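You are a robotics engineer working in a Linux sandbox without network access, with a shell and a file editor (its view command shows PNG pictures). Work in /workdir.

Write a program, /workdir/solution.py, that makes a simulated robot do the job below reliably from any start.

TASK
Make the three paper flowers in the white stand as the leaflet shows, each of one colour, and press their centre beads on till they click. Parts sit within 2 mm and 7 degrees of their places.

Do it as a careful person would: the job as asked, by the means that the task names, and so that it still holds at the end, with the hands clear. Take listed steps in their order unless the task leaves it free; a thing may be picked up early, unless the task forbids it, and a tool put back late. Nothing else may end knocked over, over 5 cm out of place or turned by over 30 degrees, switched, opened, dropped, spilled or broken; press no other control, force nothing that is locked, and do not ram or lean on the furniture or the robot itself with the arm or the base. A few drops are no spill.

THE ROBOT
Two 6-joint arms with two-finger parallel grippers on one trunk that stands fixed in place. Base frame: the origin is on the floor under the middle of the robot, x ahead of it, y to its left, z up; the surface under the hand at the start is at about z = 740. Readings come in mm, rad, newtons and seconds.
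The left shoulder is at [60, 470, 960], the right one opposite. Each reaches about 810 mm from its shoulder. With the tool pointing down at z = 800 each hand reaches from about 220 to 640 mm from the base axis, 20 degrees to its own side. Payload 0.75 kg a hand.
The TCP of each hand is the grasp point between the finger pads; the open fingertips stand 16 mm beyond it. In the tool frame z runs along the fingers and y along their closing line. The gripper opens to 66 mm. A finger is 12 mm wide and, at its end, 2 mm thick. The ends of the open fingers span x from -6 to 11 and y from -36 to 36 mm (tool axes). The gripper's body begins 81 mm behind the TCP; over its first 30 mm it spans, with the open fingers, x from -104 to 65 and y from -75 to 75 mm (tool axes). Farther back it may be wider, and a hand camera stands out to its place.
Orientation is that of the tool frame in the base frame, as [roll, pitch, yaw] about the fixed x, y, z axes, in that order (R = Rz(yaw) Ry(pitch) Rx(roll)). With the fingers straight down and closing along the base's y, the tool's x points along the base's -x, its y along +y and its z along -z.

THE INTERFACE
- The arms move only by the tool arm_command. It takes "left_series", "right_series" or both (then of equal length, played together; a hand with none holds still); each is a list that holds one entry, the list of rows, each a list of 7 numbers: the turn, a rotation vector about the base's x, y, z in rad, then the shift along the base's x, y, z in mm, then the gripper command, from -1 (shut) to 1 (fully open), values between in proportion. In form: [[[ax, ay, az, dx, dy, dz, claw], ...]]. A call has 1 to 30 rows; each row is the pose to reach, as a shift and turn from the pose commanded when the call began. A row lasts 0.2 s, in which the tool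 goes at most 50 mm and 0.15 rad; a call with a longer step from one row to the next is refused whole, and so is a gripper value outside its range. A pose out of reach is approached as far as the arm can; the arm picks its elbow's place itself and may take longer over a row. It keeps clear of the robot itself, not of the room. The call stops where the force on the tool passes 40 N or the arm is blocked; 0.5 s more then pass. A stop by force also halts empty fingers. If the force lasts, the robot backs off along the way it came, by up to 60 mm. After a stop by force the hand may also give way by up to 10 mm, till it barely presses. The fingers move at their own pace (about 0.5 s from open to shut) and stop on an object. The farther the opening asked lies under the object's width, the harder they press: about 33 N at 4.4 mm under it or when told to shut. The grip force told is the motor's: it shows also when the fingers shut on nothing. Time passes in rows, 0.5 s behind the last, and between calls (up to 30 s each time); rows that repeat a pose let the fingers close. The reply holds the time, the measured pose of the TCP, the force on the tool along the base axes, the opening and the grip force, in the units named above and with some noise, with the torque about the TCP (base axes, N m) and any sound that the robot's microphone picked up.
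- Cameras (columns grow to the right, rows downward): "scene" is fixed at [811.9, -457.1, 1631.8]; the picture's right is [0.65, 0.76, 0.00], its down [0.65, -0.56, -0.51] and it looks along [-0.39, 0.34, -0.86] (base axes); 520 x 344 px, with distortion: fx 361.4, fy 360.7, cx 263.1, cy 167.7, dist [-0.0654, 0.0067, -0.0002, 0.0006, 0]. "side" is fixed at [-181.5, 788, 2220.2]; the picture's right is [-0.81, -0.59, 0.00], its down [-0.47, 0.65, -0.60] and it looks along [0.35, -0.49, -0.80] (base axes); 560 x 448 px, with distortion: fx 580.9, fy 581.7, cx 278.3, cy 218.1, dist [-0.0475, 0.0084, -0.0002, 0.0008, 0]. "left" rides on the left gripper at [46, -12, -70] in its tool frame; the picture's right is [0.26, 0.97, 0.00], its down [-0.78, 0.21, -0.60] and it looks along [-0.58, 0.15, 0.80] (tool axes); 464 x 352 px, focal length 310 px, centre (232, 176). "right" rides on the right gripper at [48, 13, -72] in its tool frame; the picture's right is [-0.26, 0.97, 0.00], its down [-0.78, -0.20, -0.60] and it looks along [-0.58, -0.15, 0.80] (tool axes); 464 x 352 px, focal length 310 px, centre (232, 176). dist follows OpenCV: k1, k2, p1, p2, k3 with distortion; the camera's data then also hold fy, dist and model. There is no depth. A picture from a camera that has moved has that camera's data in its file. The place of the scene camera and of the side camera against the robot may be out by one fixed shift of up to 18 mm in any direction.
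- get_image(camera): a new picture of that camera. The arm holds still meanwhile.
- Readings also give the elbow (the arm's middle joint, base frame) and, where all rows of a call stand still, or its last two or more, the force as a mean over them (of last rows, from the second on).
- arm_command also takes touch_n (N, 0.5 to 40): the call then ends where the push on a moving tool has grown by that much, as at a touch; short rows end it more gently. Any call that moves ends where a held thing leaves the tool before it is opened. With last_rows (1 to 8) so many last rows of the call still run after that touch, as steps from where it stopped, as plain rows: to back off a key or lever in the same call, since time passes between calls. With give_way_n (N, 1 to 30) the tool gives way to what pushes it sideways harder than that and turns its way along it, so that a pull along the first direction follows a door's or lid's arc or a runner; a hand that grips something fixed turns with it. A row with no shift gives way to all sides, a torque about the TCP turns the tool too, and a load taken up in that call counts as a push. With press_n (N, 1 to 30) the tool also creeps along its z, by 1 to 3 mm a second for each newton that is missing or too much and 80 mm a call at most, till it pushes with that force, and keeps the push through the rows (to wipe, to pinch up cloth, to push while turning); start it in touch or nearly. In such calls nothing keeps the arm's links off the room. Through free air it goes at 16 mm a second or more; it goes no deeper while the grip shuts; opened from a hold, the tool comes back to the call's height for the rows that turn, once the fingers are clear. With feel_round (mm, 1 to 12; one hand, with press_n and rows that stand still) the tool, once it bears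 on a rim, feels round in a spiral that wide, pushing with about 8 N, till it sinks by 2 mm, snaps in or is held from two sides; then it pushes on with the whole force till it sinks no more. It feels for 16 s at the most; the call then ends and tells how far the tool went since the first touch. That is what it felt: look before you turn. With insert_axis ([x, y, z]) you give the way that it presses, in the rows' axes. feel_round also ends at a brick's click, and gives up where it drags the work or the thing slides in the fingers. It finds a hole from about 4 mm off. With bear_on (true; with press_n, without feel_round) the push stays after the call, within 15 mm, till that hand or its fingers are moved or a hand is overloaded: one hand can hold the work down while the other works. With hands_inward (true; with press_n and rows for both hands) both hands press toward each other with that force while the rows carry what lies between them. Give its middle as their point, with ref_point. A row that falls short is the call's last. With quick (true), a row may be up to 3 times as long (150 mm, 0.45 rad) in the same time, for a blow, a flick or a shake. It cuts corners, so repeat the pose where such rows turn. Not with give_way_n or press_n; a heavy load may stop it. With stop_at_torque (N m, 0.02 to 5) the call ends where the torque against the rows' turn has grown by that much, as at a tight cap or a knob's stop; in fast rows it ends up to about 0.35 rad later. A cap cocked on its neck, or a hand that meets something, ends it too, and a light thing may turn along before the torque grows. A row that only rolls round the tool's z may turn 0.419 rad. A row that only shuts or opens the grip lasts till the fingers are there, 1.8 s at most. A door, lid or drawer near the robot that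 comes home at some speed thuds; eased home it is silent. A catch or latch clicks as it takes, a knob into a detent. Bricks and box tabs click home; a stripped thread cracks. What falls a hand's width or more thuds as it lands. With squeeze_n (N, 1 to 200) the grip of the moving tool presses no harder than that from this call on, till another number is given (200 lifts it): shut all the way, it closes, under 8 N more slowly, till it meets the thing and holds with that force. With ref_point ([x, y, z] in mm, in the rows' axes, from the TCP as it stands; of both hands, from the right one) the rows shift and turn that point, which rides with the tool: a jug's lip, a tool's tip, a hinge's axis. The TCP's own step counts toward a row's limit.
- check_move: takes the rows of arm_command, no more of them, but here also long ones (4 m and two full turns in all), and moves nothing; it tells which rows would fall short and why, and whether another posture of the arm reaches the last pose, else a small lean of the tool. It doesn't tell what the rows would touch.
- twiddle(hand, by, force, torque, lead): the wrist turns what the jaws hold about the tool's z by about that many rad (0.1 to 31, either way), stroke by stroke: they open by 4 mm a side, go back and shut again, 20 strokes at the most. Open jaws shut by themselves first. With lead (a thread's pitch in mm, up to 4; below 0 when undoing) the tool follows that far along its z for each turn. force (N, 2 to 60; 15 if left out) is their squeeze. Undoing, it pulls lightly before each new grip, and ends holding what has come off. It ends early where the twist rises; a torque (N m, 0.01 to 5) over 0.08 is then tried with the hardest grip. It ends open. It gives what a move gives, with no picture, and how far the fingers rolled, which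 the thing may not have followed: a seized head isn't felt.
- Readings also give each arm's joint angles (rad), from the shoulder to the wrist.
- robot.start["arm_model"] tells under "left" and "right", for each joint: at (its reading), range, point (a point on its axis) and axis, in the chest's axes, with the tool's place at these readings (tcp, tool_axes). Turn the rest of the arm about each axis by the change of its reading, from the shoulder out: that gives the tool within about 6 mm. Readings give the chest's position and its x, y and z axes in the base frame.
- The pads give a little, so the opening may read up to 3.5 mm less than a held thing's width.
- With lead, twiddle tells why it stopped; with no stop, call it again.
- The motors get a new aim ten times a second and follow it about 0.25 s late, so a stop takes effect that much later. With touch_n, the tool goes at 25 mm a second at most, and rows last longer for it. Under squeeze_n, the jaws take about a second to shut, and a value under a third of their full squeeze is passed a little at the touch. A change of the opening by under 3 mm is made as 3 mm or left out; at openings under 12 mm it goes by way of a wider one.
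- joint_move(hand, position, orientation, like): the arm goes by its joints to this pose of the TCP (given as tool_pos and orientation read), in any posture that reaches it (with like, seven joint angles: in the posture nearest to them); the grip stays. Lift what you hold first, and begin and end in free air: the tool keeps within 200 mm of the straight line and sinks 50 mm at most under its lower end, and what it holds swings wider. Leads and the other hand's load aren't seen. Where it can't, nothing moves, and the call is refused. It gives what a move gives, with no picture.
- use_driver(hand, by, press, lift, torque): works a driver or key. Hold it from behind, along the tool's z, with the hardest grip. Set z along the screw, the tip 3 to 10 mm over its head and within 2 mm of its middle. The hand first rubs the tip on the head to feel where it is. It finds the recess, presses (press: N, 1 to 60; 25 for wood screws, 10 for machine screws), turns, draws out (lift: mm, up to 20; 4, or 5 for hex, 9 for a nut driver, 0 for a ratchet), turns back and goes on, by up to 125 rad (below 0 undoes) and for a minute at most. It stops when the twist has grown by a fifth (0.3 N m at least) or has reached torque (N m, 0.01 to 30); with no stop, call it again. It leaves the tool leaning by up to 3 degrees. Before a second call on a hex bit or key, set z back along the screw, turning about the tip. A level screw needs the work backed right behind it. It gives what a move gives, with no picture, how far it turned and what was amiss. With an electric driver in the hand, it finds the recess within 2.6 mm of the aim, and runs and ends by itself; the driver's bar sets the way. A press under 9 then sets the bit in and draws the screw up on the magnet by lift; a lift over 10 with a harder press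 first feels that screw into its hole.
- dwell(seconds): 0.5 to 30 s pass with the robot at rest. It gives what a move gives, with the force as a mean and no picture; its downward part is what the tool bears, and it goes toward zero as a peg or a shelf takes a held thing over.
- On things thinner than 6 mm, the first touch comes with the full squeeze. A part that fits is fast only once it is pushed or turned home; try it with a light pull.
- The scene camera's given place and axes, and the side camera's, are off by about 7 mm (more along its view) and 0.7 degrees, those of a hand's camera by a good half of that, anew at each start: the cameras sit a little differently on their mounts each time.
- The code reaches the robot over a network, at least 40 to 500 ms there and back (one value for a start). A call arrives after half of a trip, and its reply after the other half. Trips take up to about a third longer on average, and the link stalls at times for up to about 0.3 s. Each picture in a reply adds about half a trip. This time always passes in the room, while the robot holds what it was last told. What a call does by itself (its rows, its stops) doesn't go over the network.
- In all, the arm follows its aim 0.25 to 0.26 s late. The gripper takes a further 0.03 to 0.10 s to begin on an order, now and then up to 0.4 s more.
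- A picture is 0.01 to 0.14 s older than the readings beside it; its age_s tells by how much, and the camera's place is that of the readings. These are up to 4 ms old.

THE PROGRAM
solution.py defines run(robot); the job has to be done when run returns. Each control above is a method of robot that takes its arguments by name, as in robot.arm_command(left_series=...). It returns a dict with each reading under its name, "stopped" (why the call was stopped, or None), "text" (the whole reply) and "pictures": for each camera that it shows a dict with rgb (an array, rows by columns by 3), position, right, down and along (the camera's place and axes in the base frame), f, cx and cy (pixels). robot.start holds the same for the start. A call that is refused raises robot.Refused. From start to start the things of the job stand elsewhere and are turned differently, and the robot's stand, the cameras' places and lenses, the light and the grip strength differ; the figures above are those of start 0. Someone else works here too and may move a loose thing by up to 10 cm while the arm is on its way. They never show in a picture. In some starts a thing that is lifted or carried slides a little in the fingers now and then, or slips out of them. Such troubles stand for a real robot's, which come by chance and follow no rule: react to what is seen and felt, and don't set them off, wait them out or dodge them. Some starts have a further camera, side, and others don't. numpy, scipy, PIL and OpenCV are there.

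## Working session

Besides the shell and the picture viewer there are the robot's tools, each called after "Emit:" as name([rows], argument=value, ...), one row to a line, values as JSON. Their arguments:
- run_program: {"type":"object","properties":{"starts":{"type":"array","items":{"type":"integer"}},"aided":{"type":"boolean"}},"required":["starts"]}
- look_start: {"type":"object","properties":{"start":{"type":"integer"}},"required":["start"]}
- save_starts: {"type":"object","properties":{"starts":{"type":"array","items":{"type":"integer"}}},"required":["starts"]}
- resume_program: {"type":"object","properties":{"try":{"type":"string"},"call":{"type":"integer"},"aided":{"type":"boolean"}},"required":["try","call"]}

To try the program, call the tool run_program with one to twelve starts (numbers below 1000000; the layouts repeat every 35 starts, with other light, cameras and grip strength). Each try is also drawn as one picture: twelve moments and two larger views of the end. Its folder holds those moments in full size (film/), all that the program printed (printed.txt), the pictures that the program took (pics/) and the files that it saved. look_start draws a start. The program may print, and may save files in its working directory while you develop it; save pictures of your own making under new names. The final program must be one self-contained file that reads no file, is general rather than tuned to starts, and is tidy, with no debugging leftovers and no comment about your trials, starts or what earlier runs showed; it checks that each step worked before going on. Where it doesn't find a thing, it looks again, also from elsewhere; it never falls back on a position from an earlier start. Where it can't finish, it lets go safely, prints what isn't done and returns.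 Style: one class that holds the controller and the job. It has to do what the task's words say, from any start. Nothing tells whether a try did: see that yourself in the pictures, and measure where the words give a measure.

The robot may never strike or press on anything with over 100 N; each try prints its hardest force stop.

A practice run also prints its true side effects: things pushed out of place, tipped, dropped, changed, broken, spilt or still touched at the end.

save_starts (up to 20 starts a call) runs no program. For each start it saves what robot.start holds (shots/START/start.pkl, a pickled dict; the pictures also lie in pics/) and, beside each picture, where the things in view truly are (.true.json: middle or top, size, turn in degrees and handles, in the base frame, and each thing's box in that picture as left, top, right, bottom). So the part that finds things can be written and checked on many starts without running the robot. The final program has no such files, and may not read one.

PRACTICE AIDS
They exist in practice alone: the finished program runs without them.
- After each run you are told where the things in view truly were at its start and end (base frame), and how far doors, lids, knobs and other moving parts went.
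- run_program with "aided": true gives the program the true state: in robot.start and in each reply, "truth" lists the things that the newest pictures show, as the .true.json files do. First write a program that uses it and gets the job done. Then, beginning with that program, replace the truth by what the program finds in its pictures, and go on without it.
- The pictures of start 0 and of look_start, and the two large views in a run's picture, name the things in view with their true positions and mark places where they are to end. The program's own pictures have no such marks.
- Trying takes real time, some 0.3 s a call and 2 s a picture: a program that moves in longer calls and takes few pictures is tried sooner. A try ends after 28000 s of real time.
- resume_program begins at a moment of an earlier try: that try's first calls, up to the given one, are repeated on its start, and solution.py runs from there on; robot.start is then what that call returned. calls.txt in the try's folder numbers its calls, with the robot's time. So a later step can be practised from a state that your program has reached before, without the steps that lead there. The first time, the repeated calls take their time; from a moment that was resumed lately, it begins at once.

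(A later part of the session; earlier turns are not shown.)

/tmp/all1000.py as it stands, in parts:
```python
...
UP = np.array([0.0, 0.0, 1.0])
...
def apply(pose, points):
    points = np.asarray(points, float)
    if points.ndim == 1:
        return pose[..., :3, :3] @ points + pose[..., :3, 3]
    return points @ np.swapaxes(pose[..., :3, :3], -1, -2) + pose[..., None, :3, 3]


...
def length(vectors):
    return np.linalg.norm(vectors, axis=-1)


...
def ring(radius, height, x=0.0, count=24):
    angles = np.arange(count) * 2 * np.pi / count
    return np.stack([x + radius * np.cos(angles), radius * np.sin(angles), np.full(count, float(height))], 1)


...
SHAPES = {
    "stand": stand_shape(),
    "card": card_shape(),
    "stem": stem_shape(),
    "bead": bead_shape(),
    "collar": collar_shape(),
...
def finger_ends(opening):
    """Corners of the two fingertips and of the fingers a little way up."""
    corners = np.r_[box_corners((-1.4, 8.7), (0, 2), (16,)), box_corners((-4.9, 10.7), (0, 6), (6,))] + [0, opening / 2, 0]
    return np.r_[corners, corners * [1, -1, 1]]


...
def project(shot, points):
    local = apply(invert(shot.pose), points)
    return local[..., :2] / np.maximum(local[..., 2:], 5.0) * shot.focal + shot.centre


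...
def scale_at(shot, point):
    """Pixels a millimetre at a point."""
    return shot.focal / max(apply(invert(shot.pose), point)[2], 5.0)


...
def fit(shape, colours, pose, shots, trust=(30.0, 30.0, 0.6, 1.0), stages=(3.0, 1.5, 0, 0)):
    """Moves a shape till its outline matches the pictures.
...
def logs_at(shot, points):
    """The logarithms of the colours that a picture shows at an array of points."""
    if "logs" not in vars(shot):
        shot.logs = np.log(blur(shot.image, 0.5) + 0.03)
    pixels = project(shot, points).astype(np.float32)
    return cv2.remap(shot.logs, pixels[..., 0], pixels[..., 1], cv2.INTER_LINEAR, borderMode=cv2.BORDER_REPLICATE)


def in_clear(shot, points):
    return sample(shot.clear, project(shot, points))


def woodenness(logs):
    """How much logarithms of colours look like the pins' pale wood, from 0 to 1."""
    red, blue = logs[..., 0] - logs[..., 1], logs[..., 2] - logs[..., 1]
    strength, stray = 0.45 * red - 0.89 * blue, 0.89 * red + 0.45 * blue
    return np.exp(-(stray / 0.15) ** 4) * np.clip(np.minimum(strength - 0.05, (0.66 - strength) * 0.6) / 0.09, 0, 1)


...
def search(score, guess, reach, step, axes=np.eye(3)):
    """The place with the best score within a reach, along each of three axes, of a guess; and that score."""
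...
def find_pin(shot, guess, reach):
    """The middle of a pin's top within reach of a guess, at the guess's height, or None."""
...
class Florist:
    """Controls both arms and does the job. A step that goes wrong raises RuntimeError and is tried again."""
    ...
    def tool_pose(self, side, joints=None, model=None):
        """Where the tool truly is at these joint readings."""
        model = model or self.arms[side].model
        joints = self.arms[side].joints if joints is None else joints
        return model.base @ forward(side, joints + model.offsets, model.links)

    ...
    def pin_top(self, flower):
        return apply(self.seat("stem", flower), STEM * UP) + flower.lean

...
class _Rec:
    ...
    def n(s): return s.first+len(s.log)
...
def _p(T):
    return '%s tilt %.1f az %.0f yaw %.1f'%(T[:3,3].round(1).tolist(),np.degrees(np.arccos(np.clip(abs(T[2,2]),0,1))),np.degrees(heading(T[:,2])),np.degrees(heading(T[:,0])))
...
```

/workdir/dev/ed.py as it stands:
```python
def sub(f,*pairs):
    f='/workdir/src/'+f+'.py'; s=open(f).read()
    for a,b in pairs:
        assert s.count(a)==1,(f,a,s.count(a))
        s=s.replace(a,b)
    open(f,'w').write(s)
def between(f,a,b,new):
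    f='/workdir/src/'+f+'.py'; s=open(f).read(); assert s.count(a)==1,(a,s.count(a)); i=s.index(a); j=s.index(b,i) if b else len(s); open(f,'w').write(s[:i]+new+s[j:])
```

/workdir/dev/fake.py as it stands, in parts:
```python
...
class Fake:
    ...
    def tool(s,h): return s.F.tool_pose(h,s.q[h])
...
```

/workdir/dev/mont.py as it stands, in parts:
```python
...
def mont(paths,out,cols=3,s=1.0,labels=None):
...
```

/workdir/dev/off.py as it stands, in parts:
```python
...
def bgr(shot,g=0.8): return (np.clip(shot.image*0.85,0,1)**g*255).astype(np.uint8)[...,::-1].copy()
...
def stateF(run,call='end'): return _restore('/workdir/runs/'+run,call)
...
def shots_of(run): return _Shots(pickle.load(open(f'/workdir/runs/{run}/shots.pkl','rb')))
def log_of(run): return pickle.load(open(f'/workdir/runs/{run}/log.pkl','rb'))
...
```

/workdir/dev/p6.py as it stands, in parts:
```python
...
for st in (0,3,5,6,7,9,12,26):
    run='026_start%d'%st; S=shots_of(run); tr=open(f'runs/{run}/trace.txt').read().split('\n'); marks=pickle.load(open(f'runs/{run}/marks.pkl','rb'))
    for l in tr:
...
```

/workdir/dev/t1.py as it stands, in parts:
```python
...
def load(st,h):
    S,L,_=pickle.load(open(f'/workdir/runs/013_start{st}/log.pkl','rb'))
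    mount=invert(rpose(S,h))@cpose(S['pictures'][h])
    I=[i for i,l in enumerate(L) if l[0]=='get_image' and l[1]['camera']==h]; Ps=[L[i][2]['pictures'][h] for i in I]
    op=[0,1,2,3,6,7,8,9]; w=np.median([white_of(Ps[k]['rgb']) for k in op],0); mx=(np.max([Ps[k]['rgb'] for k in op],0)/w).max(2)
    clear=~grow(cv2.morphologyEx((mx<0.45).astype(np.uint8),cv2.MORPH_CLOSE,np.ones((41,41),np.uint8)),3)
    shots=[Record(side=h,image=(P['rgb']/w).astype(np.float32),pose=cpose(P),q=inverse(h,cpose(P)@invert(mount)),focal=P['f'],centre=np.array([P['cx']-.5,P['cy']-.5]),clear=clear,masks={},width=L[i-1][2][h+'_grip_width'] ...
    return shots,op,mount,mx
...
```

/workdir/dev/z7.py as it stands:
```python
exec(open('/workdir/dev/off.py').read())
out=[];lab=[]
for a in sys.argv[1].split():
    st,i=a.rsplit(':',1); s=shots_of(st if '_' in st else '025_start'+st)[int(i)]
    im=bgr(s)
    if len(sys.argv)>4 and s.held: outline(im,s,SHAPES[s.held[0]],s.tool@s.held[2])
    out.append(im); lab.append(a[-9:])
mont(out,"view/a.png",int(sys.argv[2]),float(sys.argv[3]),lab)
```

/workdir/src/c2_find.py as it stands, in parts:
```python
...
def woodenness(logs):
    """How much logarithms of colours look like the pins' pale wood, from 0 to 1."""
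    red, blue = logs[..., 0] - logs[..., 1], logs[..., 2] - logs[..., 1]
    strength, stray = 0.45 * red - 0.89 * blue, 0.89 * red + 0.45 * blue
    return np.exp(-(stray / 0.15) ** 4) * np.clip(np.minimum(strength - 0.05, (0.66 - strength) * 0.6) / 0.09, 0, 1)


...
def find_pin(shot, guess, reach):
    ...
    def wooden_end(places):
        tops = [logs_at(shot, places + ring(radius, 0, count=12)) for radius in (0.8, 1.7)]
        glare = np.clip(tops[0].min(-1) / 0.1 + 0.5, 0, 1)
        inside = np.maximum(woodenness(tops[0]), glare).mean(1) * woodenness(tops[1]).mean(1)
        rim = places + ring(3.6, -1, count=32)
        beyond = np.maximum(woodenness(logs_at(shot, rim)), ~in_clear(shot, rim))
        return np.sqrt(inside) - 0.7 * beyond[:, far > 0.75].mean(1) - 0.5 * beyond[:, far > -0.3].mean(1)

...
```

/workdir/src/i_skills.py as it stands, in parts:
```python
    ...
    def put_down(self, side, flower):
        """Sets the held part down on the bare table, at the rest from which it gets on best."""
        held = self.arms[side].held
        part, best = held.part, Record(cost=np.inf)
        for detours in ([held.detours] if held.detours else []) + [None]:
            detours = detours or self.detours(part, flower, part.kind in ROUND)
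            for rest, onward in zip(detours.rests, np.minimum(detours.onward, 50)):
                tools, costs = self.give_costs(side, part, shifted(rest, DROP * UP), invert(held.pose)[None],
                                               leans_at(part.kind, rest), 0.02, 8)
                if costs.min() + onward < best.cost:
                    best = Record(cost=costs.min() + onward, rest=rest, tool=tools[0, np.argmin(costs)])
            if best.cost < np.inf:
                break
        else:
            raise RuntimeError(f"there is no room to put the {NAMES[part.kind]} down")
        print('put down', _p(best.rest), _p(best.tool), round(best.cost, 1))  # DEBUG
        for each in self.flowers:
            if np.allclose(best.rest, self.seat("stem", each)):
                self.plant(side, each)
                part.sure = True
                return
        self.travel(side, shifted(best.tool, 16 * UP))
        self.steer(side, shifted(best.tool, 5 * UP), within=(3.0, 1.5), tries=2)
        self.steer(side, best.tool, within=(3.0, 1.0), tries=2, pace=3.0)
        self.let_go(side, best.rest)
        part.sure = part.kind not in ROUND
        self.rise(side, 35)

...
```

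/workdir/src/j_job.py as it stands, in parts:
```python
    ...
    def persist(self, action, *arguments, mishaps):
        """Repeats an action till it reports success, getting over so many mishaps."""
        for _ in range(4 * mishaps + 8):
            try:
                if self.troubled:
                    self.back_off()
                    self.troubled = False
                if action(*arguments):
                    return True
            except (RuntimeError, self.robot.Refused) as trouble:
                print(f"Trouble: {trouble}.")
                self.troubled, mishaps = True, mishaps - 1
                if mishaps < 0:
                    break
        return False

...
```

```bash
cd /workdir; cat > dev/tr.py <<'E'
"""tr.py run-prefix [starts]: the troubles of each try, in short"""
import sys,glob,re
for d in sorted(glob.glob(f'/workdir/runs/{sys.argv[1]}_start*'),key=lambda d:int(d.split('start')[1])):
    if len(sys.argv)>2 and d.split('start')[1] not in sys.argv[2:]: continue
    out=[];last=None;step=''
    for l in open(d+'/trace.txt'):
        l=l.strip()
        if l.startswith('=='): w=l.split(); step=f'{w[2]}/{w[5]}-{w[6][:2]}'
        elif l.startswith(('Trouble','A ','peck','put down','implaus')) or re.search('heard|left the tool',l):
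            t=l.replace('Trouble: ','').replace('the ','')[:38] if not l.startswith('put down') else 'put'
            t=re.sub(r'^\[\d+\] ','',t)
            if t==last and t!='put': out[-1]+='+'
            else: out.append(f'{step} {t}')
            last=t
    print(d.split('start')[1]+':',' | '.join(out),'\n')
E
python3 dev/tr.py 029
```

```text
0: 125/stem-pu peck missed+ | 479/middle-ye middle cup missed pin. | 631/bead-pi heard: snap+ | 711/bead-ye heard: pop, thud | 723/bead-ye put | 743/bead-ye stand isn't where it was. | 751/bead-ye stand isn't seen. | 761/bead-ye stand isn't where it was. | 779/bead-ye heard: thud | 779/bead-ye heard: snap 

1: 119/stem-pu peck missed+ | 273/collar-ye implausible lead right [ -4.   2.  38. | 382/middle-pi middle cup isn't where it was. | 447/middle-ye fingers don't get round middle cup. | 526/small-pu small cup missed pin. | 567/small-ye small cup isn't on pin.+ 

8: 149/stem-ye peck missed+ | 266/collar-ye collar isn't on pin. | 288/collar-ye collar sits badly in fingers. | 291/collar-ye put | 296/collar-ye fingers don't get round collar.+ | 319/collar-ye fingers missed collar. | 333/collar-ye fingers don't get round collar.+ | 356/collar-ye fingers missed collar. | 370/collar-ye stopped in row 3 (right hand): h | 370/collar-ye right arm stopped (stopped in row 3 (r | 370/collar-ye A collar has left hand. | 392/large-pi stopped in row 6 (left hand): he | 392/large-pi left arm stopped (stopped in row 6 (le | 392/large-pi A large cup has left hand. | 402/large-pi large cup isn't where it was. | 469/middle-pi middle cup isn't where it was.+ | 516/middle-pu fingers don't get round middle cup. | 539/middle-pu middle cup missed pin. | 581/small-pi small cup isn't where it was. | 586/small-pi implausible lead right [  2.  43. -18.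 | 586/small-pi a pink small cup isn't seen.+ | 679/small-pi implausible lead right [ -3.  43. -11. | 679/small-pi a pink small cup isn't seen.++ | 812/small-pi implausible lead right [ -5.  43. -13. | 812/small-pi a pink small cup isn't seen.+ | 901/small-pi implausible lead right [  3.  20. -14. | 901/small-pi a pink small cup isn't seen. 

14: 238/collar-pu collar missed pin. | 254/collar-pu implausible lead left [  4.   3.  38.  | 254/collar-pu collar missed pin. | 296/collar-ye collar isn't where it was. | 640/bead-pi heard: snap+ | 725/bead-ye put | 742/bead-ye stand isn't where it was. | 750/bead-ye stand isn't seen.++++ 

15: 239/collar-ye collar isn't where it was. | 261/collar-ye heard: thud | 261/collar-ye stopped in row 17 (right hand):  | 261/collar-ye right arm stopped (stopped in row 17 ( | 261/collar-ye A collar has left hand. | 506/small-pi fingers don't get round small cup. | 619/bead-pi bead missed pin. | 639/bead-pi heard: snap | 679/bead-pu put | 696/bead-pu heard: snap | 741/bead-ye put | 764/bead-ye put | 784/bead-ye stand isn't where it was. | 792/bead-ye stand isn't seen. | 801/bead-ye stand isn't where it was. | 817/bead-ye stand isn't seen.+ | 835/bead-ye stand isn't where it was. | 851/bead-ye implausible lead right [ -1.  17. -10. | 851/bead-ye stand isn't seen. | 861/bead-ye put | 887/bead-ye stand isn't where it was. | 895/bead-ye stand isn't seen. | 895/bead-ye put 

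16: 52/card-No implausible lead right [ -4.   4.  36. | 81/stem-pi peck missed+++ | 243/collar-pi put | 243/collar-pi implausible lead right [  0.  16. -15. | 253/collar-pi fingers missed collar. | 303/collar-pu stopped in row 7 (right hand): h | 303/collar-pu right arm stopped (stopped in row 7 (r | 303/collar-pu A collar has left hand. | 339/collar-ye a green collar isn't seen.+ | 435/collar-ye implausible lead right [ -5.  44. -17. | 435/collar-ye a green collar isn't seen.+ | 524/collar-ye implausible lead left [  4.  30. -18.  | 524/collar-ye a green collar isn't seen.++++ | 942/bead-pi put 

19:  implausible lead left [  4.  23. -26.  |  implausible lead right [  3.  18. -18. | 86/stem-pi peck missed+ | 417/middle-pi middle cup sits badly in fingers. | 419/middle-pi put | 534/small-pi small cup sits badly in fingers. | 538/small-pi put | 544/small-pi small cup isn't where it was.+++++++ | 634/small-ye small cup isn't on pin.++ | 698/small-ye put | 754/bead-pu heard: snap | 795/bead-ye put | 795/bead-ye implausible lead right [  4.  -2.  34. | 818/bead-ye heard: snap 

20: 75/stem-pi peck missed+ | 266/collar-ye collar missed pin. 

21: 98/stem-pi implausible lead right [ 1.  6. 35. -4 | 198/collar-pi collar sits badly in fingers. | 200/collar-pi put | 331/large-pu large cup isn't where it was. | 436/middle-pu implausible lead left [ -5.  11. -15.  | 470/middle-ye middle cup isn't where it was. | 623/bead-pi heard: snap+ | 715/bead-ye put | 727/bead-ye bead isn't where it was.++++ 

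22: 100/stem-pi peck missed++++ | 100/stem-pi stem missed its hole. | 214/stem-pu peck missed+++ | 527/middle-pi middle cup sits badly in fingers. | 531/middle-pi put | 663/small-pu small cup isn't where it was.+ | 722/small-pu a purple small cup isn't seen. | 773/small-pu heard: thud, thud, thud 

23: 87/stem-pi peck missed | 204/collar-pi put | 219/collar-pi implausible lead left [ -5.  -7.  49.  | 251/collar-pu heard: thud | 251/collar-pu stopped in row 10 (right hand):  | 251/collar-pu right arm stopped (stopped in row 10 ( | 251/collar-pu A collar has left hand. | 290/collar-ye fingers don't get round collar. | 348/large-pi large cup missed pin. | 467/middle-pi middle cup sits badly in fingers. | 471/middle-pi put | 693/bead-pi bead missed pin. | 713/bead-pi heard: snap | 763/bead-pu put | 782/bead-pu heard: snap | 812/bead-ye no grasp is found for a brown bead. | 813/bead-ye heard: pop | 813/bead-ye right arm stopped (stopped in row 18 ( | 874/bead-ye no grasp is found for a brown bead.+ 

29:  implausible lead right [ -4.  36. -15. | 46/card-No card isn't where it was. | 101/stem-pi peck missed+ | 472/middle-pu implausible lead left [-3. -2. 42.  3. | 472/middle-pu middle cup missed pin.+ | 644/small-ye implausible lead left [  9.  -9.  58.  | 644/small-ye small cup isn't on pin.+ | 725/bead-pi heard: snap | 775/bead-pu put | 795/bead-pu heard: snap | 841/bead-ye put | 864/bead-ye put | 884/bead-ye stand isn't where it was.++ | 929/bead-ye put 
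```

```bash
cd /workdir; awk '/== call 125/,/== call 16[0-9]/' runs/029_start0/trace.txt | grep -v -E "stem found|^hole score|travel" | cut -c1-130 | head -90
```

```text
== call 125 t 259 stem purple
   pic 40 call 127 right peek
load stem (array([-0.4, -0. ,  0.2]), array([-0. ,  0.2,  0. ])) 6.8
card hole score 1.57
sight [ 0.5 -0.1  0. ]
watcher [528.5, 60.2, 944.2] tilt 76.0 az -105 yaw -105.0 0.5 [-103. -220.   -0.]
   pic 41 call 131 right plant
load stem (array([-1. ,  0.3, -0.2]), array([ 0.2,  0.6, -0. ])) 6.8
   pic 42 call 132 left watch_stem
card hole score 0.7
shaft [-0.8 -0.1] 0.95
watch [ 0.  -2.5  0. ] [-0.9   0.45  0.  ] [-3.3  0.3 13.3]
  lowered 10 [-0.3  0.2  0.3]
   pic 43 call 135 left watch_stem
card hole score 0.54
shaft [-0.2  0. ] 0.95
watch [-0.4 -2.1  0. ] [-0.9   0.44  0.  ] [-0.3  0.2 10.3]
  lowered 5.5 [0.3 0.7 0.7]
  lowered 1 [-0.4  0.7 -0. ]
  lowered -4.5 [4.  1.1 4.6]
   pic 44 call 142 left plant
   pic 45 call 143 right went_in
load stem (array([-3.6,  1.4,  0.3]), array([1. , 2.5, 0. ])) 6.8
peck missed
   pic 46 call 145 right plant
load stem (array([-0.8,  1.1, -0. ]), array([ 0.7,  0.4, -0. ])) 6.8
   pic 47 call 146 left watch_stem
card hole score 0.76
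shaft [-1.2  0. ] 0.97
watch [-0.1 -2.3  0. ] [-0.9   0.44  0.  ] [-1.9  2.9 17.6]
  lowered 10 [ 0.  -0.   0.1]
   pic 48 call 148 left watch_stem
card hole score 0.44
  lowered 5.5 [ 0.2 -0.5 -0.3]
  lowered 1 [-0.1  0.3  0.5]
  lowered -4.5 [-0.6 -0.3 -0.8]
   pic 49 call 155 left plant
   pic 50 call 156 right went_in
load stem (array([ 0.9, -0.3,  0.3]), array([-0.2, -0.5,  0. ])) 6.8
  lowered -9 [-0.6 -0.5 -1.7]
  lowered -14.0 [-0.9 -0.8 -1.2]
   pic 51 call 159 right went_in
load stem (array([ 3.4, -0.3, -0.7]), array([-0.1, -1.6,  0. ])) 6.8
== call 161 t 320 stem purple
```

```bash
cd /workdir; awk '/== call 161/,/== call 17[0-9]/' runs/029_start0/trace.txt | cut -c1-130 | head -12; python3 dev/z7.py "029_start0:42 029_start0:44 029_start0:49 029_start0:51 029_start0:52 029_start0:53" 3 1.0
```

```text
== call 161 t 320 stem purple
   pic 52 call 162 left check_stem
pin score 0.18
travel right 930 6.0 206
   pic 53 call 165 right views_of
pin score 1.0
planted [ 0.9 -0.2  0. ]
== call 165 t 327 stem yellow
plan stem right cost 0.6 take 0.3 grasp 0 direct
travel right 930 3.5 323
   pic 54 call 167 right pick
pin score 1.0
```

View /workdir/view/a.png

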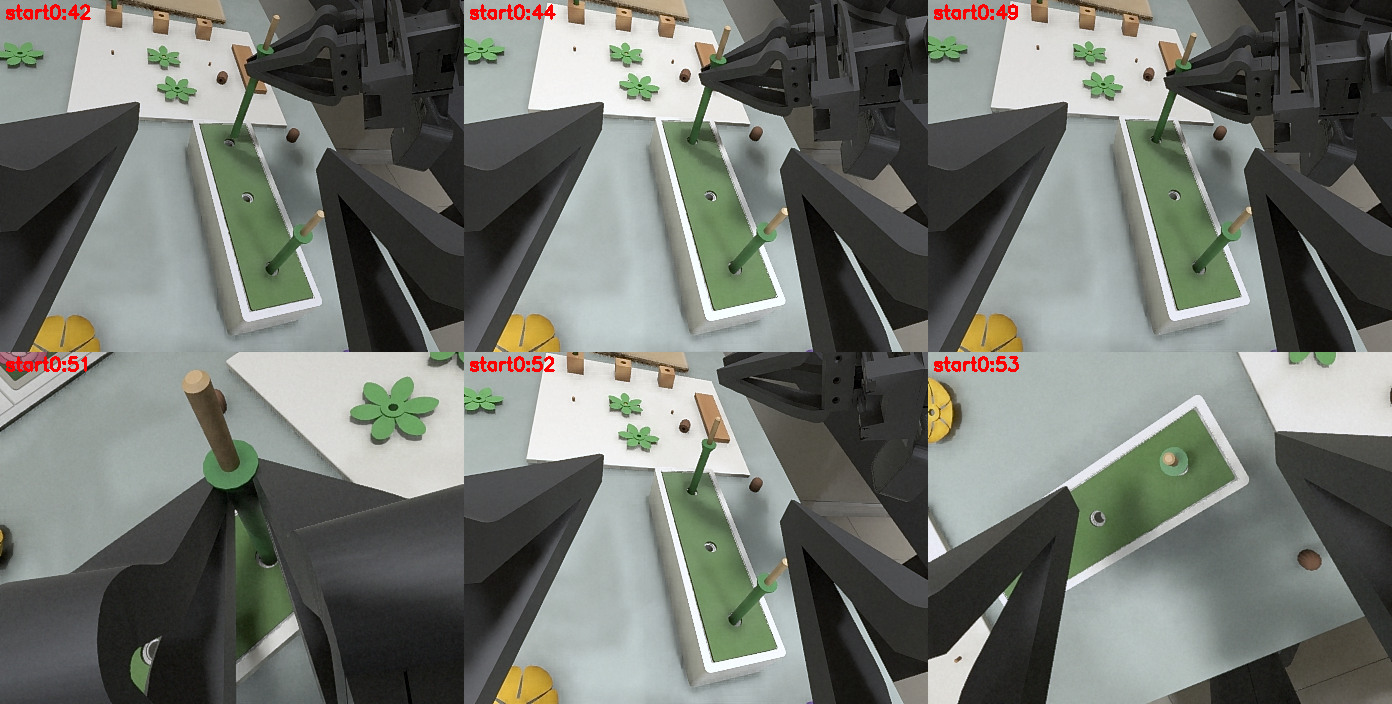

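```bash
cd /workdir; awk '/== call 711/,/== call 723/' runs/029_start0/trace.txt | cut -c1-170 | head -22;  awk '/== call 812/,/== call 82[0-9]/' runs/029_start23/trace.txt | cut -c1-170 | head -22; python3 - <<'E'
exec(open('/workdir/dev/off.py').read())
for r,c in (('029_start0',711),('029_start23',813)):
    F=stateF(r,c); print([(p.kind,_p(p.pose)) for p in F.parts if p.kind=='bead'],_p(F.stand.pose),[(h,a.parked,_p(F.tool_pose(h))) for h,a in F.arms.items()])
E
```

```text
== call 711 t 1346 bead yellow
travel right 930 1.2 300
  [712] heard: pop, thud
   pic 175 call 713 right views_of
   pic 176 call 715 right views_of
loose brown [ 426. -266.] bead 0.005
== call 715 t 1353 bead yellow
plan bead right cost 8.5 take 1.3 grasp 21 relay
   pic 177 call 717 right pick
check bead [428.4, -258.5, 755.5] tilt 90.0 az -112 yaw -112.4 -> [429.0, -257.2, 755.5] tilt 90.0 az -112 yaw -112.4 0.006
shut bead right 14.0 miss [0.2 0.3 0.7] [422.9, -272.1, 765.3] tilt 32.0 az 68 yaw 67.6
   pic 178 call 723 right pick
load bead moved [-0.   0.1 -0. ] turn [-0. -0.  0.] miss 0.010 shown 0.85 14.1
== call 723 t 1371 bead yellow
== call 812 t 1476 bead yellow
Trouble: no grasp is found for a brown bead.
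== call 813 t 1491 bead yellow
travel right 880 5.4 313
  [814] heard: pop
  [814] stops so far: 1, the hardest at 42 N
  [814] stopped in row 18 (right hand): the force on the tool passed its limit at 42 N (the readings are from after the stop); the commanded pose is now the measured on
Trouble: the right arm stopped (stopped in row 18 (right hand): the force on the tool passed its limit at 42 N (the readings are from after the stop); the commanded pose 
  [815] stops so far: 1, the hardest at 42 N
== call 815 t 1498 bead yellow
  [816] stops so far: 1, the hardest at 42 N
  [817] stops so far: 1, the hardest at 42 N
   pic 187 call 818 right views_of
travel right 880 6.0 445
  [819] stops so far: 1, the hardest at 42 N
  [820] stops so far: 1, the hardest at 42 N
   pic 188 call 821 right views_of
loose brown [ 524. -298.] bead 0.605
loose brown [ 530. -316.] bead 0.577
loose brown [ 524. -412.] None 9.0
loose brown [ 552. -410.] bead 0.723
  [822] stops so far: 1, the hardest at 42 N
[('bead', '[433.6, -259.6, 755.5] tilt 90.0 az -110 yaw -109.8'), ('bead', '[455.9, -103.7, 864.8] tilt 0.0 az 0 yaw 93.2'), ('bead', '[447.3, 36.0, 864.8] tilt 0.0 az 0 yaw 93.2')] [450.7, -33.0, 787.0] tilt 0.0 az 0 yaw 93.2 [('left', True, '[286.2, 450.6, 1081.4] tilt 0.6 az -15 yaw 43.0'), ('right', False, '[453.2, -103.0, 915.6] tilt 29.7 az 93 yaw 93.3')]
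[('bead', '[409.7, 32.1, 864.8] tilt 0.0 az 0 yaw 4.6'), ('bead', '[550.2, 44.1, 864.8] tilt 0.0 az 0 yaw 4.6'), ('bead', '[519.2, -305.2, 755.5] tilt 90.0 az -11 yaw -11.1')] [479.7, 37.7, 787.0] tilt 0.0 az 0 yaw 4.6 [('left', True, '[287.7, 453.8, 1081.6] tilt 0.6 az 25 yaw -68.0'), ('right', False, '[404.0, 24.8, 945.6] tilt 29.8 az 33 yaw 34.1')]
```

```bash
cd /workdir; awk '/== call 6[89][0-9]/,/== call 711/' runs/029_start0/trace.txt | grep -E "pic|press|==|heard" | cut -c1-120 | tail -22; grep -E "pic.*(check_bead|cap)" runs/029_start{23,14}/trace.txt;  python3 dev/z7.py "029_start0:173 029_start0:174 029_start23:185 029_start23:186" 4 0.8
```

```text
runs/029_start23/trace.txt:   pic 173 call 745 right cap
runs/029_start23/trace.txt:   pic 174 call 748 right check_bead
runs/029_start23/trace.txt:   pic 185 call 809 right cap
runs/029_start23/trace.txt:   pic 186 call 812 right check_bead
runs/029_start14/trace.txt:   pic 160 call 664 left cap
runs/029_start14/trace.txt:   pic 161 call 667 left check_bead
runs/029_start14/trace.txt:   pic 170 call 715 right cap
runs/029_start14/trace.txt:   pic 171 call 718 right check_bead
```

View /workdir/view/a.png

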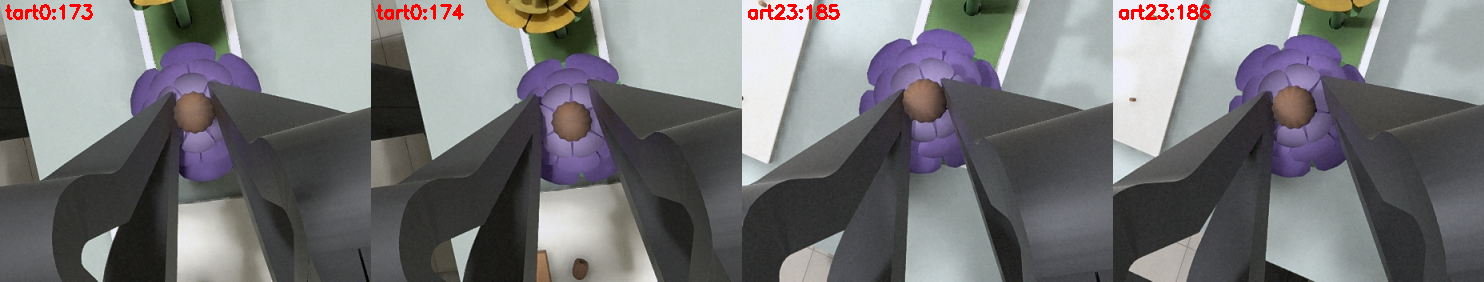

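```bash
cd /workdir; cat > dev/q2.py <<'E'
exec(open('/workdir/dev/off.py').read())
import re
out=[];lab=[]
for st in (0,14,15,19,23,29):
    run=f'029_start{st}'; S=shots_of(run); L=open(f'runs/{run}/trace.txt').read().split('\n'); log=log_of(run)[1]
    for i,x in enumerate(S.S):
        if x.by=='cap':
            k=next(j for j,l in enumerate(L) if l.startswith(f'   pic {i} ')); P=[l for l in L[k-25:k] if l.startswith('press')]
            first=next((p for p in P if 'True' in p),'none'); s=S[i]; n=S[i+1]
            bead=s.tool@s.held[2]; f,miss=fit(SHAPES['bead'],['brown'],bead,[s],(3,5,.1,1e-4),(3,1.5,0,0))
            g,m2=fit(SHAPES['bead'],['brown'],bead,[n],(8,30,.05,1e-4),(8,5,3,1.5,0,0))
            tip=apply(s.tool,finger_ends(s.opening))[:,2].min()
            print(st,i,first[6:45],'| last',P[-1][15:33],'| tip over foot %.1f'%(tip-bead[2,3]),'slid',(f-bead)[:3,3].round(1),'%.2f'%miss,'open',n.opening,'after',(g-bead)[:3,3].round(1),'%.2f'%m2)
E
python3 dev/q2.py
```

```text
0 165 16 True [-0.9 -0.2 -0.9] [-2.7, -2.6, 1 | last [1.9 0.4 0.1] [5.2 | tip over foot 6.6 slid [ 0.5 -0.1  2.3] 0.06 open 20.7 after [-2.6 -0.2  1.2] 0.04
0 173 14 True [-0.6 -3.7 -4.5] [1.2, 0.7, 16. | last [-2.1  6.9 -3.8] [ | tip over foot 7.6 slid [ 0.  -0.6  5.8] 0.06 open 20.5 after [ 0.1 -4.7 34.9] 0.09
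0 204 8 True [ 3.6 -7.8  1.4] [-3.8, -3.7, 14 | last [-2.1  5.5  3.2] [ | tip over foot 6.7 slid [-0.7 -0.5 -2.3] 0.04 open 20.7 after [ 2.  -5.5 -2. ] 0.08
14 160 14 True [-1.   2.  -1.9] [-0.9, 1.4, 14 | last [ 2.6 -0.1 -1.6] [ | tip over foot 6.6 slid [0.2 0.1 4.1] 0.07 open 20.7 after [-3.1  0.7  1.6] 0.08
14 170 12 True [-0.3  0.  -2. ] [1.3, 2.1, 15. | last [-0.1  2.7 -1.9] [ | tip over foot 4.6 slid [-0.5  0.2  2.5] 0.11 open 20.7 after [-0.6 -2.4 -1.8] 0.09
15 161 12 True [ 1.3 -1.2 -2.3] [3.0, 2.4, 15. | last [ 0.7  2.7 -2. ] [ | tip over foot 6.7 slid [ 0.3 -0.4  5.2] 0.07 open 20.6 after [-1.6 -3.5  1.9] 0.05
15 174 12 True [-2.6 -2.5 -2.7] [-1.8, -3.4, 1 | last [ 0.3  2.9 -2.7] [ | tip over foot 5.4 slid [ 0.1 -0.   3.6] 0.07 open 20.6 after [-0.2 -3.8  0.6] 0.08
19 196 10 True [ 1.  -2.5 -0.8] [0.7, 0.6, 15. | last [-1.4  4.6  2. ] [ | tip over foot 6.2 slid [ 0.  -0.4  1.6] 0.08 open 20.6 after [ 1.2 -4.1 -4. ] 0.08
19 209 6 True [ 2.6 -4.5 -1.3] [0.2, 0.3, 11.4 | last [-2.5  2.8 -0.7] [ | tip over foot 5.5 slid [0.1 0.5 2.5] 0.02 open 20.6 after [-0.9 -2.   1.9] 0.05
23 173 12 True [-1.3  0.8 -0.3] [-3.5, -3.7, 1 | last [ 2.7 -0.8 -0.3] [ | tip over foot 4.2 slid [-0.7  1.  -0.9] 0.09 open 20.3 after [-2.3  0.6 36.2] 0.10
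23 185 12 True [-1.2 -1.9 -1.9] [-1.7, -2.5, 1 | last [ 3.4  1.4 -1.5] [ | tip over foot 4.4 slid [-0.2 -0.1  2.3] 0.09 open 20.5 after [-2.9 -3.1 33.8] 0.09
29 180 12 True [-0.9  0.9 -1. ] [-2.5, -3.7, 1 | last [ 1.1  2.3 -1. ] [ | tip over foot 4.2 slid [-0.1 -0.3  2.8] 0.07 open 20.7 after [-0.6 -2.6  2.2] 0.08
29 192 12 True [-2.6 -0.9 -1.9] [-2.2, -1.2, 1 | last [ 2.6 -0.6 -0.9] [ | tip over foot 4.8 slid [-0.1 -0.1  2.3] 0.09 open 20.7 after [-2.6  0.8 -2.6] 0.08
```

```bash
cd /workdir; cat > dev/q3.py <<'E'
exec(open('/workdir/dev/off.py').read())
import re
out=[];lab=[]
for st in (0,8,14,15,19,22,23,29):
    run=f'029_start{st}'; S=shots_of(run); L=open(f'runs/{run}/trace.txt').read().split('\n'); M=pickle.load(open(f'runs/{run}/marks.pkl','rb')); n=0; last=None
    for l in L:
        if l.startswith('=='): w=l.split(); call=int(w[2]); kind,col=w[5],w[6]
        elif l.startswith('   pic'): i=int(l.split()[1]); by=l.split()[-1]
        elif l.startswith('pin score') and float(l.split()[-1])<.56 and kind!='stem' and (kind,col,by)!=last and n<4:
            F=Florist.__new__(Florist); F.__dict__=pickle.loads(M[call]); f=[f for f in F.flowers if f.colour==col][0]; s=S[i]; p=project(s,F.pin_top(f)); last=(kind,col,by)
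            im=cv2.getRectSubPix(bgr(s),(90,90),tuple(map(float,p))); out.append(cv2.resize(im,(216,216),interpolation=cv2.INTER_CUBIC)); lab.append(f'{st}:{i} {by[:5]} {l.split()[-1]}'); n+=1
mont(out,'view/a.png',7,1,lab)
E
python3 dev/q3.py
```

```text
(no output)
```

View /workdir/view/a.png

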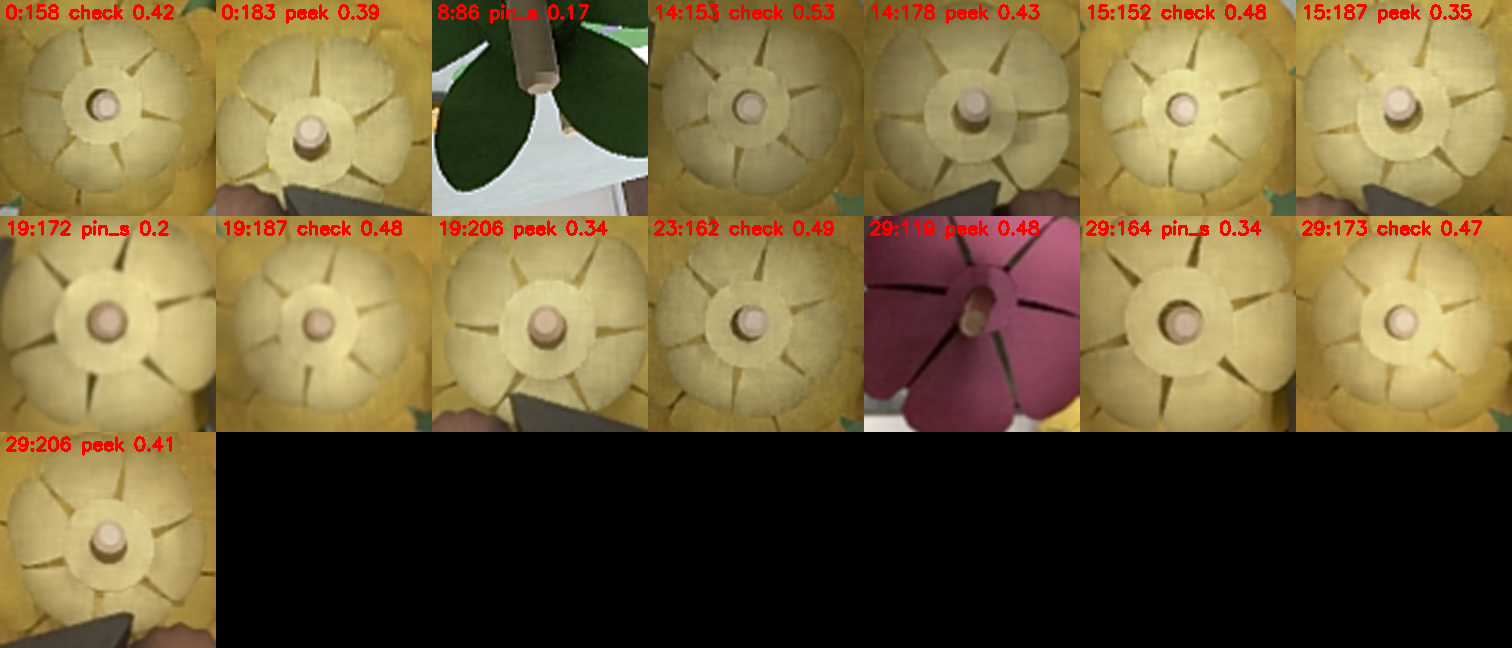

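```bash
cd /workdir; cat > dev/q4.py <<'E'
"""collects every pin search of run 029 as a crop, for tests"""
exec(open('/workdir/dev/off.py').read())
T=[]
for st in (0,8,14,15,16,19,22,23,29):
    run=f'029_start{st}'; S=shots_of(run); L=open(f'runs/{run}/trace.txt').read().split('\n'); M=pickle.load(open(f'runs/{run}/marks.pkl','rb')); kind=None
    for l in L:
        if l.startswith('=='): w=l.split(); call=int(w[2]); kind,col=w[5],w[6]
        elif l.startswith('   pic'): i=int(l.split()[1]); by=l.split()[-1]
        elif l.startswith('pin score') and kind!='stem':
            F=Florist.__new__(Florist); F.__dict__=pickle.loads(M[call]); f=[f for f in F.flowers if f.colour==col][0]
            T.append(Record(run=run,i=i,by=by,kind=kind,col=col,score=float(l.split()[-1]),guess=F.pin_top(f),have=list(f.parts)))
pickle.dump(T,open('states/pins29.pkl','wb')); print(len(T))
run=None
for t in T:
    if t.col=='yellow' and (t.kind=='bead' and t.by=='peek' or t.kind=='small' and t.by!='peek') and t.score>.3:
        if t.run!=run: S=shots_of(t.run); run=t.run; n=0
        n+=1
        if n>2: continue
        s=S[t.i]; p,sc=search(lambda P:-(lambda l:np.abs(l[...,2]-l[...,1]+.1).mean(1)-.3*l[...,1].mean(1))(logs_at(s,P+ring(1.3,0,count=12))),t.guess,(5,5,0),.4)
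        a=logs_at(s,(p+ring(1.2,0))[None])[0]; b=logs_at(s,(p+ring(5,-5))[None])[0]; tint=lambda l:np.median(l[:,::2]-l[:,1:2],0).round(2)
        print(t.run[-7:],t.i,t.by,'pin',tint(a),a[:,1].mean().round(2),'hub',tint(b),b[:,1].mean().round(2))
E
python3 dev/q4.py
```

```text
367
_start0 157 pin_shows pin [ 0.1  -0.16] -0.27 hub [ 0.07 -0.44] -0.15
_start0 158 check_petals pin [ 0.1  -0.16] -0.15 hub [ 0.07 -0.44] -0.16
start14 152 pin_shows pin [ 0.1  -0.16] -0.34 hub [ 0.07 -0.45] -0.35
start14 153 check_petals pin [ 0.1  -0.17] -0.39 hub [ 0.07 -0.46] -0.43
start15 151 pin_shows pin [ 0.11 -0.16] -0.13 hub [ 0.07 -0.43] -0.04
start15 152 check_petals pin [ 0.09 -0.16] -0.02 hub [ 0.07 -0.43] -0.02
start19 186 pin_shows pin [ 0.17 -0.21] -0.35 hub [ 0.09 -0.43] -0.12
start19 187 check_petals pin [ 0.17 -0.24] -0.28 hub [ 0.09 -0.43] -0.09
start22 265 pin_shows pin [ 0.11 -0.18] -0.85 hub [ 0.07 -0.47] -0.88
start22 266 check_petals pin [ 0.11 -0.23] -0.93 hub [ 0.16 -0.83] -0.92
start23 161 pin_shows pin [ 0.11 -0.18] -0.42 hub [ 0.08 -0.46] -0.36
start23 162 check_petals pin [ 0.12 -0.17] -0.3 hub [ 0.08 -0.46] -0.28
start29 164 pin_shows pin [ 0.15 -0.2 ] -0.28 hub [ 0.1  -0.47] -0.17
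start29 172 pin_shows pin [ 0.14 -0.19] -0.24 hub [ 0.1  -0.47] -0.17
```

```bash
cd /workdir; python3 - <<'E'
exec(open('dev/ed.py').read())
sub('c2_find',('''    strength, stray = 0.45 * red - 0.89 * blue, 0.89 * red + 0.45 * blue
    return np.exp(-(stray / 0.15) ** 4)''','''    strength, stray = 0.45 * red - 0.89 * blue, 0.82 * red + 0.58 * blue + 0.02
    return np.exp(-(stray / 0.13) ** 4)'''))
E
cat > dev/q5.py <<'E'
exec(open('/workdir/dev/off.py').read())
import io,contextlib
T=pickle.load(open('states/pins29.pkl','rb')); run=None; R=[]
for t in T:
    if t.run!=run: S=shots_of(t.run); run=t.run
    b=io.StringIO()
    with contextlib.redirect_stdout(b): p=find_pin(S[t.i],t.guess,8)
    sc=float(b.getvalue().split()[-1]); R.append(sc)
    if sc<.72: print(t.run[4:],t.i,t.by,t.kind,t.col,t.score,'->',sc)
print(np.percentile(R,[1,5,25,50]))
E
python3 dev/q5.py; sed -n 1,30p dev/p3.py | cut -c1-200
```

```text
start0 194 peek bead yellow 0.35 -> 0.58
start0 195 peek bead yellow 0.32 -> 0.5
start0 196 peek bead yellow 0.32 -> 0.43
start0 201 peek bead yellow 0.35 -> 0.5
start8 83 peek collar yellow 0.67 -> 0.68
start8 86 pin_shows collar yellow 0.17 -> 0.56
start15 188 peek bead yellow 0.34 -> 0.66
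start15 229 peek bead yellow 0.34 -> 0.7
[0.57 0.86 0.99 1.  ]
"""saves small crops for pin tests, with a reference place"""
exec(open('/workdir/dev/off.py').read())
import io,contextlib
L=pickle.load(open('/tmp/pins.pkl','rb')); C={}; out=[]
wrong={('0',i) for i in (46,48,50,56,58,60)}|{('9',52),('9',54),('9',56),('26',60)}
src=_s[_s.index('def find_pin'):_s.index('def fit_edges')].replace('place if score > 0.5 else None','place').replace('def find_pin','def fp'); exec(src)
for o in L:
    if o.by!='peek': continue
    if o.run not in C: C={o.run:shots_of(o.run)}
    s=C[o.run][o.pic]
    with contextlib.redirect_stdout(io.StringIO()) as f:
        p=fp(s,o.guess,8)
        if (o.run[9:],o.pic) in wrong: p=fp(s,p+4.3*unit((p-s.pose[:3,3])*[1,1,0]),1.0)
    o.ref=p; s.image=s.image.astype(np.float16); del s.logs; o.shot=s; out.append(o)
pickle.dump(out,open('/workdir/states/pins.pkl','wb'))
```

```bash
cd /workdir; cat > dev/q6.py <<'E'
exec(open('/workdir/dev/off.py').read())
import io,contextlib
out=[];lab=[]
for st,i in ((0,194),(0,195),(0,196),(15,188),(15,229),(8,83),(8,86)):
    t=[t for t in pickle.load(open('states/pins29.pkl','rb')) if t.run==f'029_start{st}' and t.i==i][0]; s=shots_of(t.run)[i]
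    im=cv2.getRectSubPix(bgr(s),(110,110),tuple(map(float,project(s,t.guess)))); out.append(cv2.resize(im,(200,200),interpolation=cv2.INTER_CUBIC)); lab.append(f'{st}:{i}')
mont(out,'view/a.png',7,1,lab)
E=[]
for o in pickle.load(open('states/pins.pkl','rb')):
    o.shot.image=o.shot.image.astype(np.float32); b=io.StringIO()
    with contextlib.redirect_stdout(b): p=find_pin(o.shot,o.guess,8)
    E.append((float(b.getvalue().split()[-1]),9 if p is None else length(p-o.ref)))
print(np.percentile(E,[0,5,50,95,100],axis=0).T)
E
python3 dev/q6.py
```

```text
[[0.83 0.92 1.   1.   1.  ]
 [0.01 0.03 0.16 0.45 0.96]]
```

View /workdir/view/a.png

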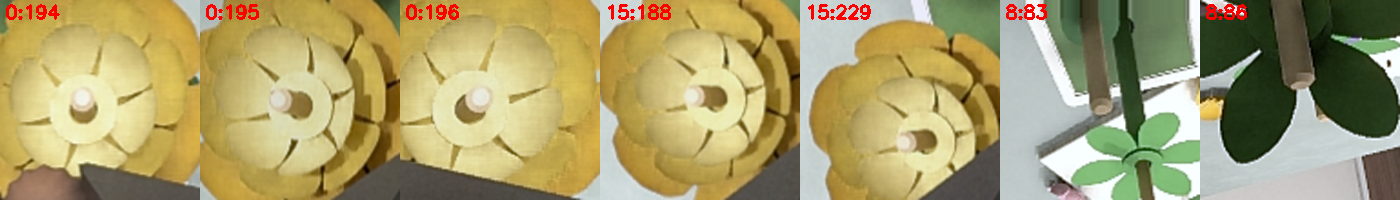

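```bash
cd /workdir; python3 - <<'E'
exec(open('dev/ed.py').read())
sub('c2_find',('''        beyond = np.maximum(woodenness(logs_at(shot, rim)), ~in_clear(shot, rim))
''','''        around = logs_at(shot, rim)
        beyond = np.maximum(woodenness(around) * np.clip((around[..., 0] - around[..., 1]) / 0.07, 0, 1), ~in_clear(shot, rim))
'''))
E
python3 dev/q5.py; python3 dev/q6.py; cat > dev/q7.py <<'E'
"""stem pecks: what the watcher said, and what came of it"""
import re,glob,sys
for d in sorted(glob.glob(f'/workdir/runs/{sys.argv[1]}_start*'),key=lambda d:int(d.split('start')[1])):
    o='';on=False
    for l in open(d+'/trace.txt'):
        l=l.strip()
        if l.startswith('=='): on='stem' in l; col=l.split()[-1]; first=True
        if not on: continue
        if l.startswith('watcher'): o+=('\n%s %s '%(d.split('start')[1],col[:2]) if first else '')+'W%s '%l.split('tilt ')[1].split('.')[0]; first=False
        elif l.startswith('pic') and 'watch_stem' in l: pic=l.split()[1]; o+=f'p{pic}:'
        elif l.startswith('card hole score') and not first: o+='h'+l.split()[-1]+' '
        elif l.startswith('shaft'): o+='s%s '%re.findall(r'-?[\d.]+',l)[0]
        elif l.startswith('lowered -4.5'): o+='z%s '%re.findall(r'-?[\d.]+',l)[3]
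        elif l.startswith('peck'): o+='MISS | '
    print(o,end='')
E
python3 dev/q7.py 029
```

```text
start0 195 peek bead yellow 0.32 -> 0.6
start8 86 pin_shows collar yellow 0.17 -> 0.6
start15 188 peek bead yellow 0.34 -> 0.67
start15 229 peek bead yellow 0.34 -> 0.71
[0.73 0.88 0.99 1.  ]
[[0.89 0.96 1.   1.   1.  ]
 [0.01 0.03 0.15 0.45 0.96]]

0 pi W13 p32:h0.6 s-1. p33:h0.36 z-1.4 
0 pu W76 p42:h0.7 s-0.8 p43:h0.54 s-0.2 z4.6 MISS | p47:h0.76 s-1.2 p48:h0.44 z-0.8 
0 ye W76 p58:h0.88 s-2.3 p59:h0.56 s-0.2 z3.5 MISS | p63:h0.91 s-1.2 p64:h0.57 s-0.5 z0.6 
1 pi W23 p31:h0.31 W13 p33:h0.19 z0.5 
1 pu W23 p41:h0.83 s-1.7 p42:h0.42 z2.9 MISS | p46:h0.71 s-2.1 p47:h0.41 z3.4 MISS | p51:h0.64 s-1.2 p52:h0.38 z0.2 
1 ye W13 p62:h0.41 W13 p64:h0.39 z0.9 
8 pi W23 p31:h0.65 s-0.5 p32:h0.62 s0.6 z-0.9 
8 pu W76 p41:h0.69 s-1.1 p42:h0.54 s-0.1 z-1.2 
8 ye W23 p51:h0.58 s1.8 p52:h0.57 s0.1 z5.4 MISS | p56:h0.93 s0.4 p57:h0.65 s0.1 z5. MISS | p61:h0.87 s0.3 p62:h0.6 s0.8 z-1. 
14 pi W23 p32:h0.67 s-3. p33:h0.63 s-0.2 z-0.2 
14 pu W23 p42:h0.51 s-2.6 p43:h0.55 s-0.3 z0.7 
14 ye W23 p52:h0.54 s-3.4 p53:h0.59 s0.1 z0.8 
15 pi W67 p30:h0.52 s-1.6 p31:h0.36 z0.5 
15 pu W67 p40:h0.85 s-0.6 p41:h0.55 s0.2 z-1.2 
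15 ye W23 p50:h0.71 s-2.3 p51:h0.59 s1. z-0.3 
16 pi W13 p30:h0.34 W23 p32:h0.64 s-0.6 p33:h0.69 s0.3 MISS | p37:h0.99 s-4.8 p38:h0.64 s0.8 z6.3 MISS | p42:h1.02 s-4.2 p43:h0.88 s-0.2 z0.9 
16 pu W23 p52:h1.03 s-1.1 p53:h0.76 s0.2 z6.2 MISS | p57:h1.07 s-2.2 p58:h0.68 s0.2 z5.3 MISS | p62:h1.11 s-1. p63:h0.72 s-0.5 z-0.6 
16 ye W13 p72:h0.63 s0.6 p73:h0.57 s-0.1 z-0.2 
19 pi W13 p31:h0.48 W23 p33:h0.37 z4.8 MISS | W13 p36:h0.64 s-1. p37:h0.48 z0.9 
19 pu W67 p46:h0.51 s-4. p47:h0.48 z6. MISS | p51:h0.68 s-5.5 p52:h0.42 z-1.3 
19 ye W23 p61:h0.48 W67 p63:h0.52 s-4.6 p64:h0.41 z0.2 
20 pi W31 p30:h0.35 W31 p32:h0.44 z3.3 MISS | W31 p35:h0.51 s-3. p36:h0.46 z-0.4 
20 pu W67 p46:h0.66 s-2.2 p47:h0.45 z0.7 
20 ye W76 p56:h0.34 W76 p58:h0.3 z4.1 MISS | W76 p61:h0.65 s-3. p62:h0.38 z-1.6 
21 pi W23 p32:h0.5 s-1.6 p33:h0.63 s1.2 z2.6 
21 pu W23 p42:h0.94 s-1. p43:h0.69 s0.5 z0.6 
21 ye W23 p53:h1.12 s-1.7 p54:h0.6 s-1.1 z-1.3 
22 pi W23 p33:h0.43 W23 p35:h0.28 MISS | W23 p38:h0.54 s-5. p39:h0.36 z6.1 MISS | p43:h0.73 s-7.2 p44:h0.38 z5.1 MISS | p48:h0.44 W76 p50:h0.57 s-3. p51:h0.38 z7. MISS | p55:h0.38 z8.8 MISS | 
22 pi W23 p60:h0.52 s2.9 p61:h0.49 z2.4 
22 pu W23 p70:h0.52 s-2.6 p71:h0.33 z5.9 MISS | p75:h0.49 W76 p77:h0.59 s-1.9 p78:h0.37 z5.8 MISS | p82:h0.7 s-3.1 p83:h0.33 z5.9 MISS | p87:h0.71 s-1.8 p88:h0.42 z5.5 MISS | p92:h0.72 s-0.8 p93:h0.48 z1.2 
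22 ye W23 p103:h0.71 s-4.3 p104:h0.53 s0. z0.1 
23 pi W23 p31:h0.53 s-1.4 p32:h0.57 s0.1 z5.8 MISS | p36:h0.77 s-4. p37:h0.57 s1.9 z-1.2 
23 pu W23 p46:h1.04 s-1.1 p47:h0.74 s-0.6 z-0.6 
23 ye W23 p57:h0.26 W31 p59:h0.3 z-1. 
29 pi W13 p34:h0.37 W23 p36:h0.58 s-1.1 p37:h0.53 s-0.3 z6.2 MISS | p41:h0.73 s-2.4 p42:h0.52 s-0.2 z5. MISS | p46:h0.89 s-0.5 p47:h0.66 s-0.8 z0.3 
29 pu W67 p57:h0.77 s-1.5 p58:h0.39 z1.2 
29 ye W23 p68:h0.59 s-2.6 p69:h0.49 z-0. 
```

```bash
cd /workdir; cat > dev/q8.py <<'E'
exec(open('/workdir/dev/off.py').read())
out=[];lab=[]
for a in sys.argv[1].split():
    st,i=map(int,a.split(':')); run=f'029_start{st}'; S=shots_of(run); M=pickle.load(open(f'runs/{run}/marks.pkl','rb')); s=S[i]
    call=max(k for k in M if k!='end' and k<s.call); L=open(f'runs/{run}/trace.txt').read(); col=L.split(f'== call {call} t')[1].split()[2]
    F=Florist.__new__(Florist); F.__dict__=pickle.loads(M[call]); f=[f for f in F.flowers if f.colour==col][0]; hole=apply(F.stand.pose,[f.x,0,-3])
    for j in (i-1,i,i+1):
        s=S[j]; k=scale_at(s,hole); n=int(44*k); im=cv2.getRectSubPix(bgr(s),(n,n),tuple(map(float,project(s,hole+5*UP)))); out.append(cv2.resize(im,(165,165),interpolation=cv2.INTER_CUBIC)); lab.append(f'{st}:{j}')
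mont(out,'view/a.png',9,1,lab)
E
python3 dev/q8.py "8:52 8:57 8:62 16:53 16:58 16:63 22:71 22:83 22:93 29:37 29:42 29:47 0:43 0:59 23:32"
```

```text
(no output)
```

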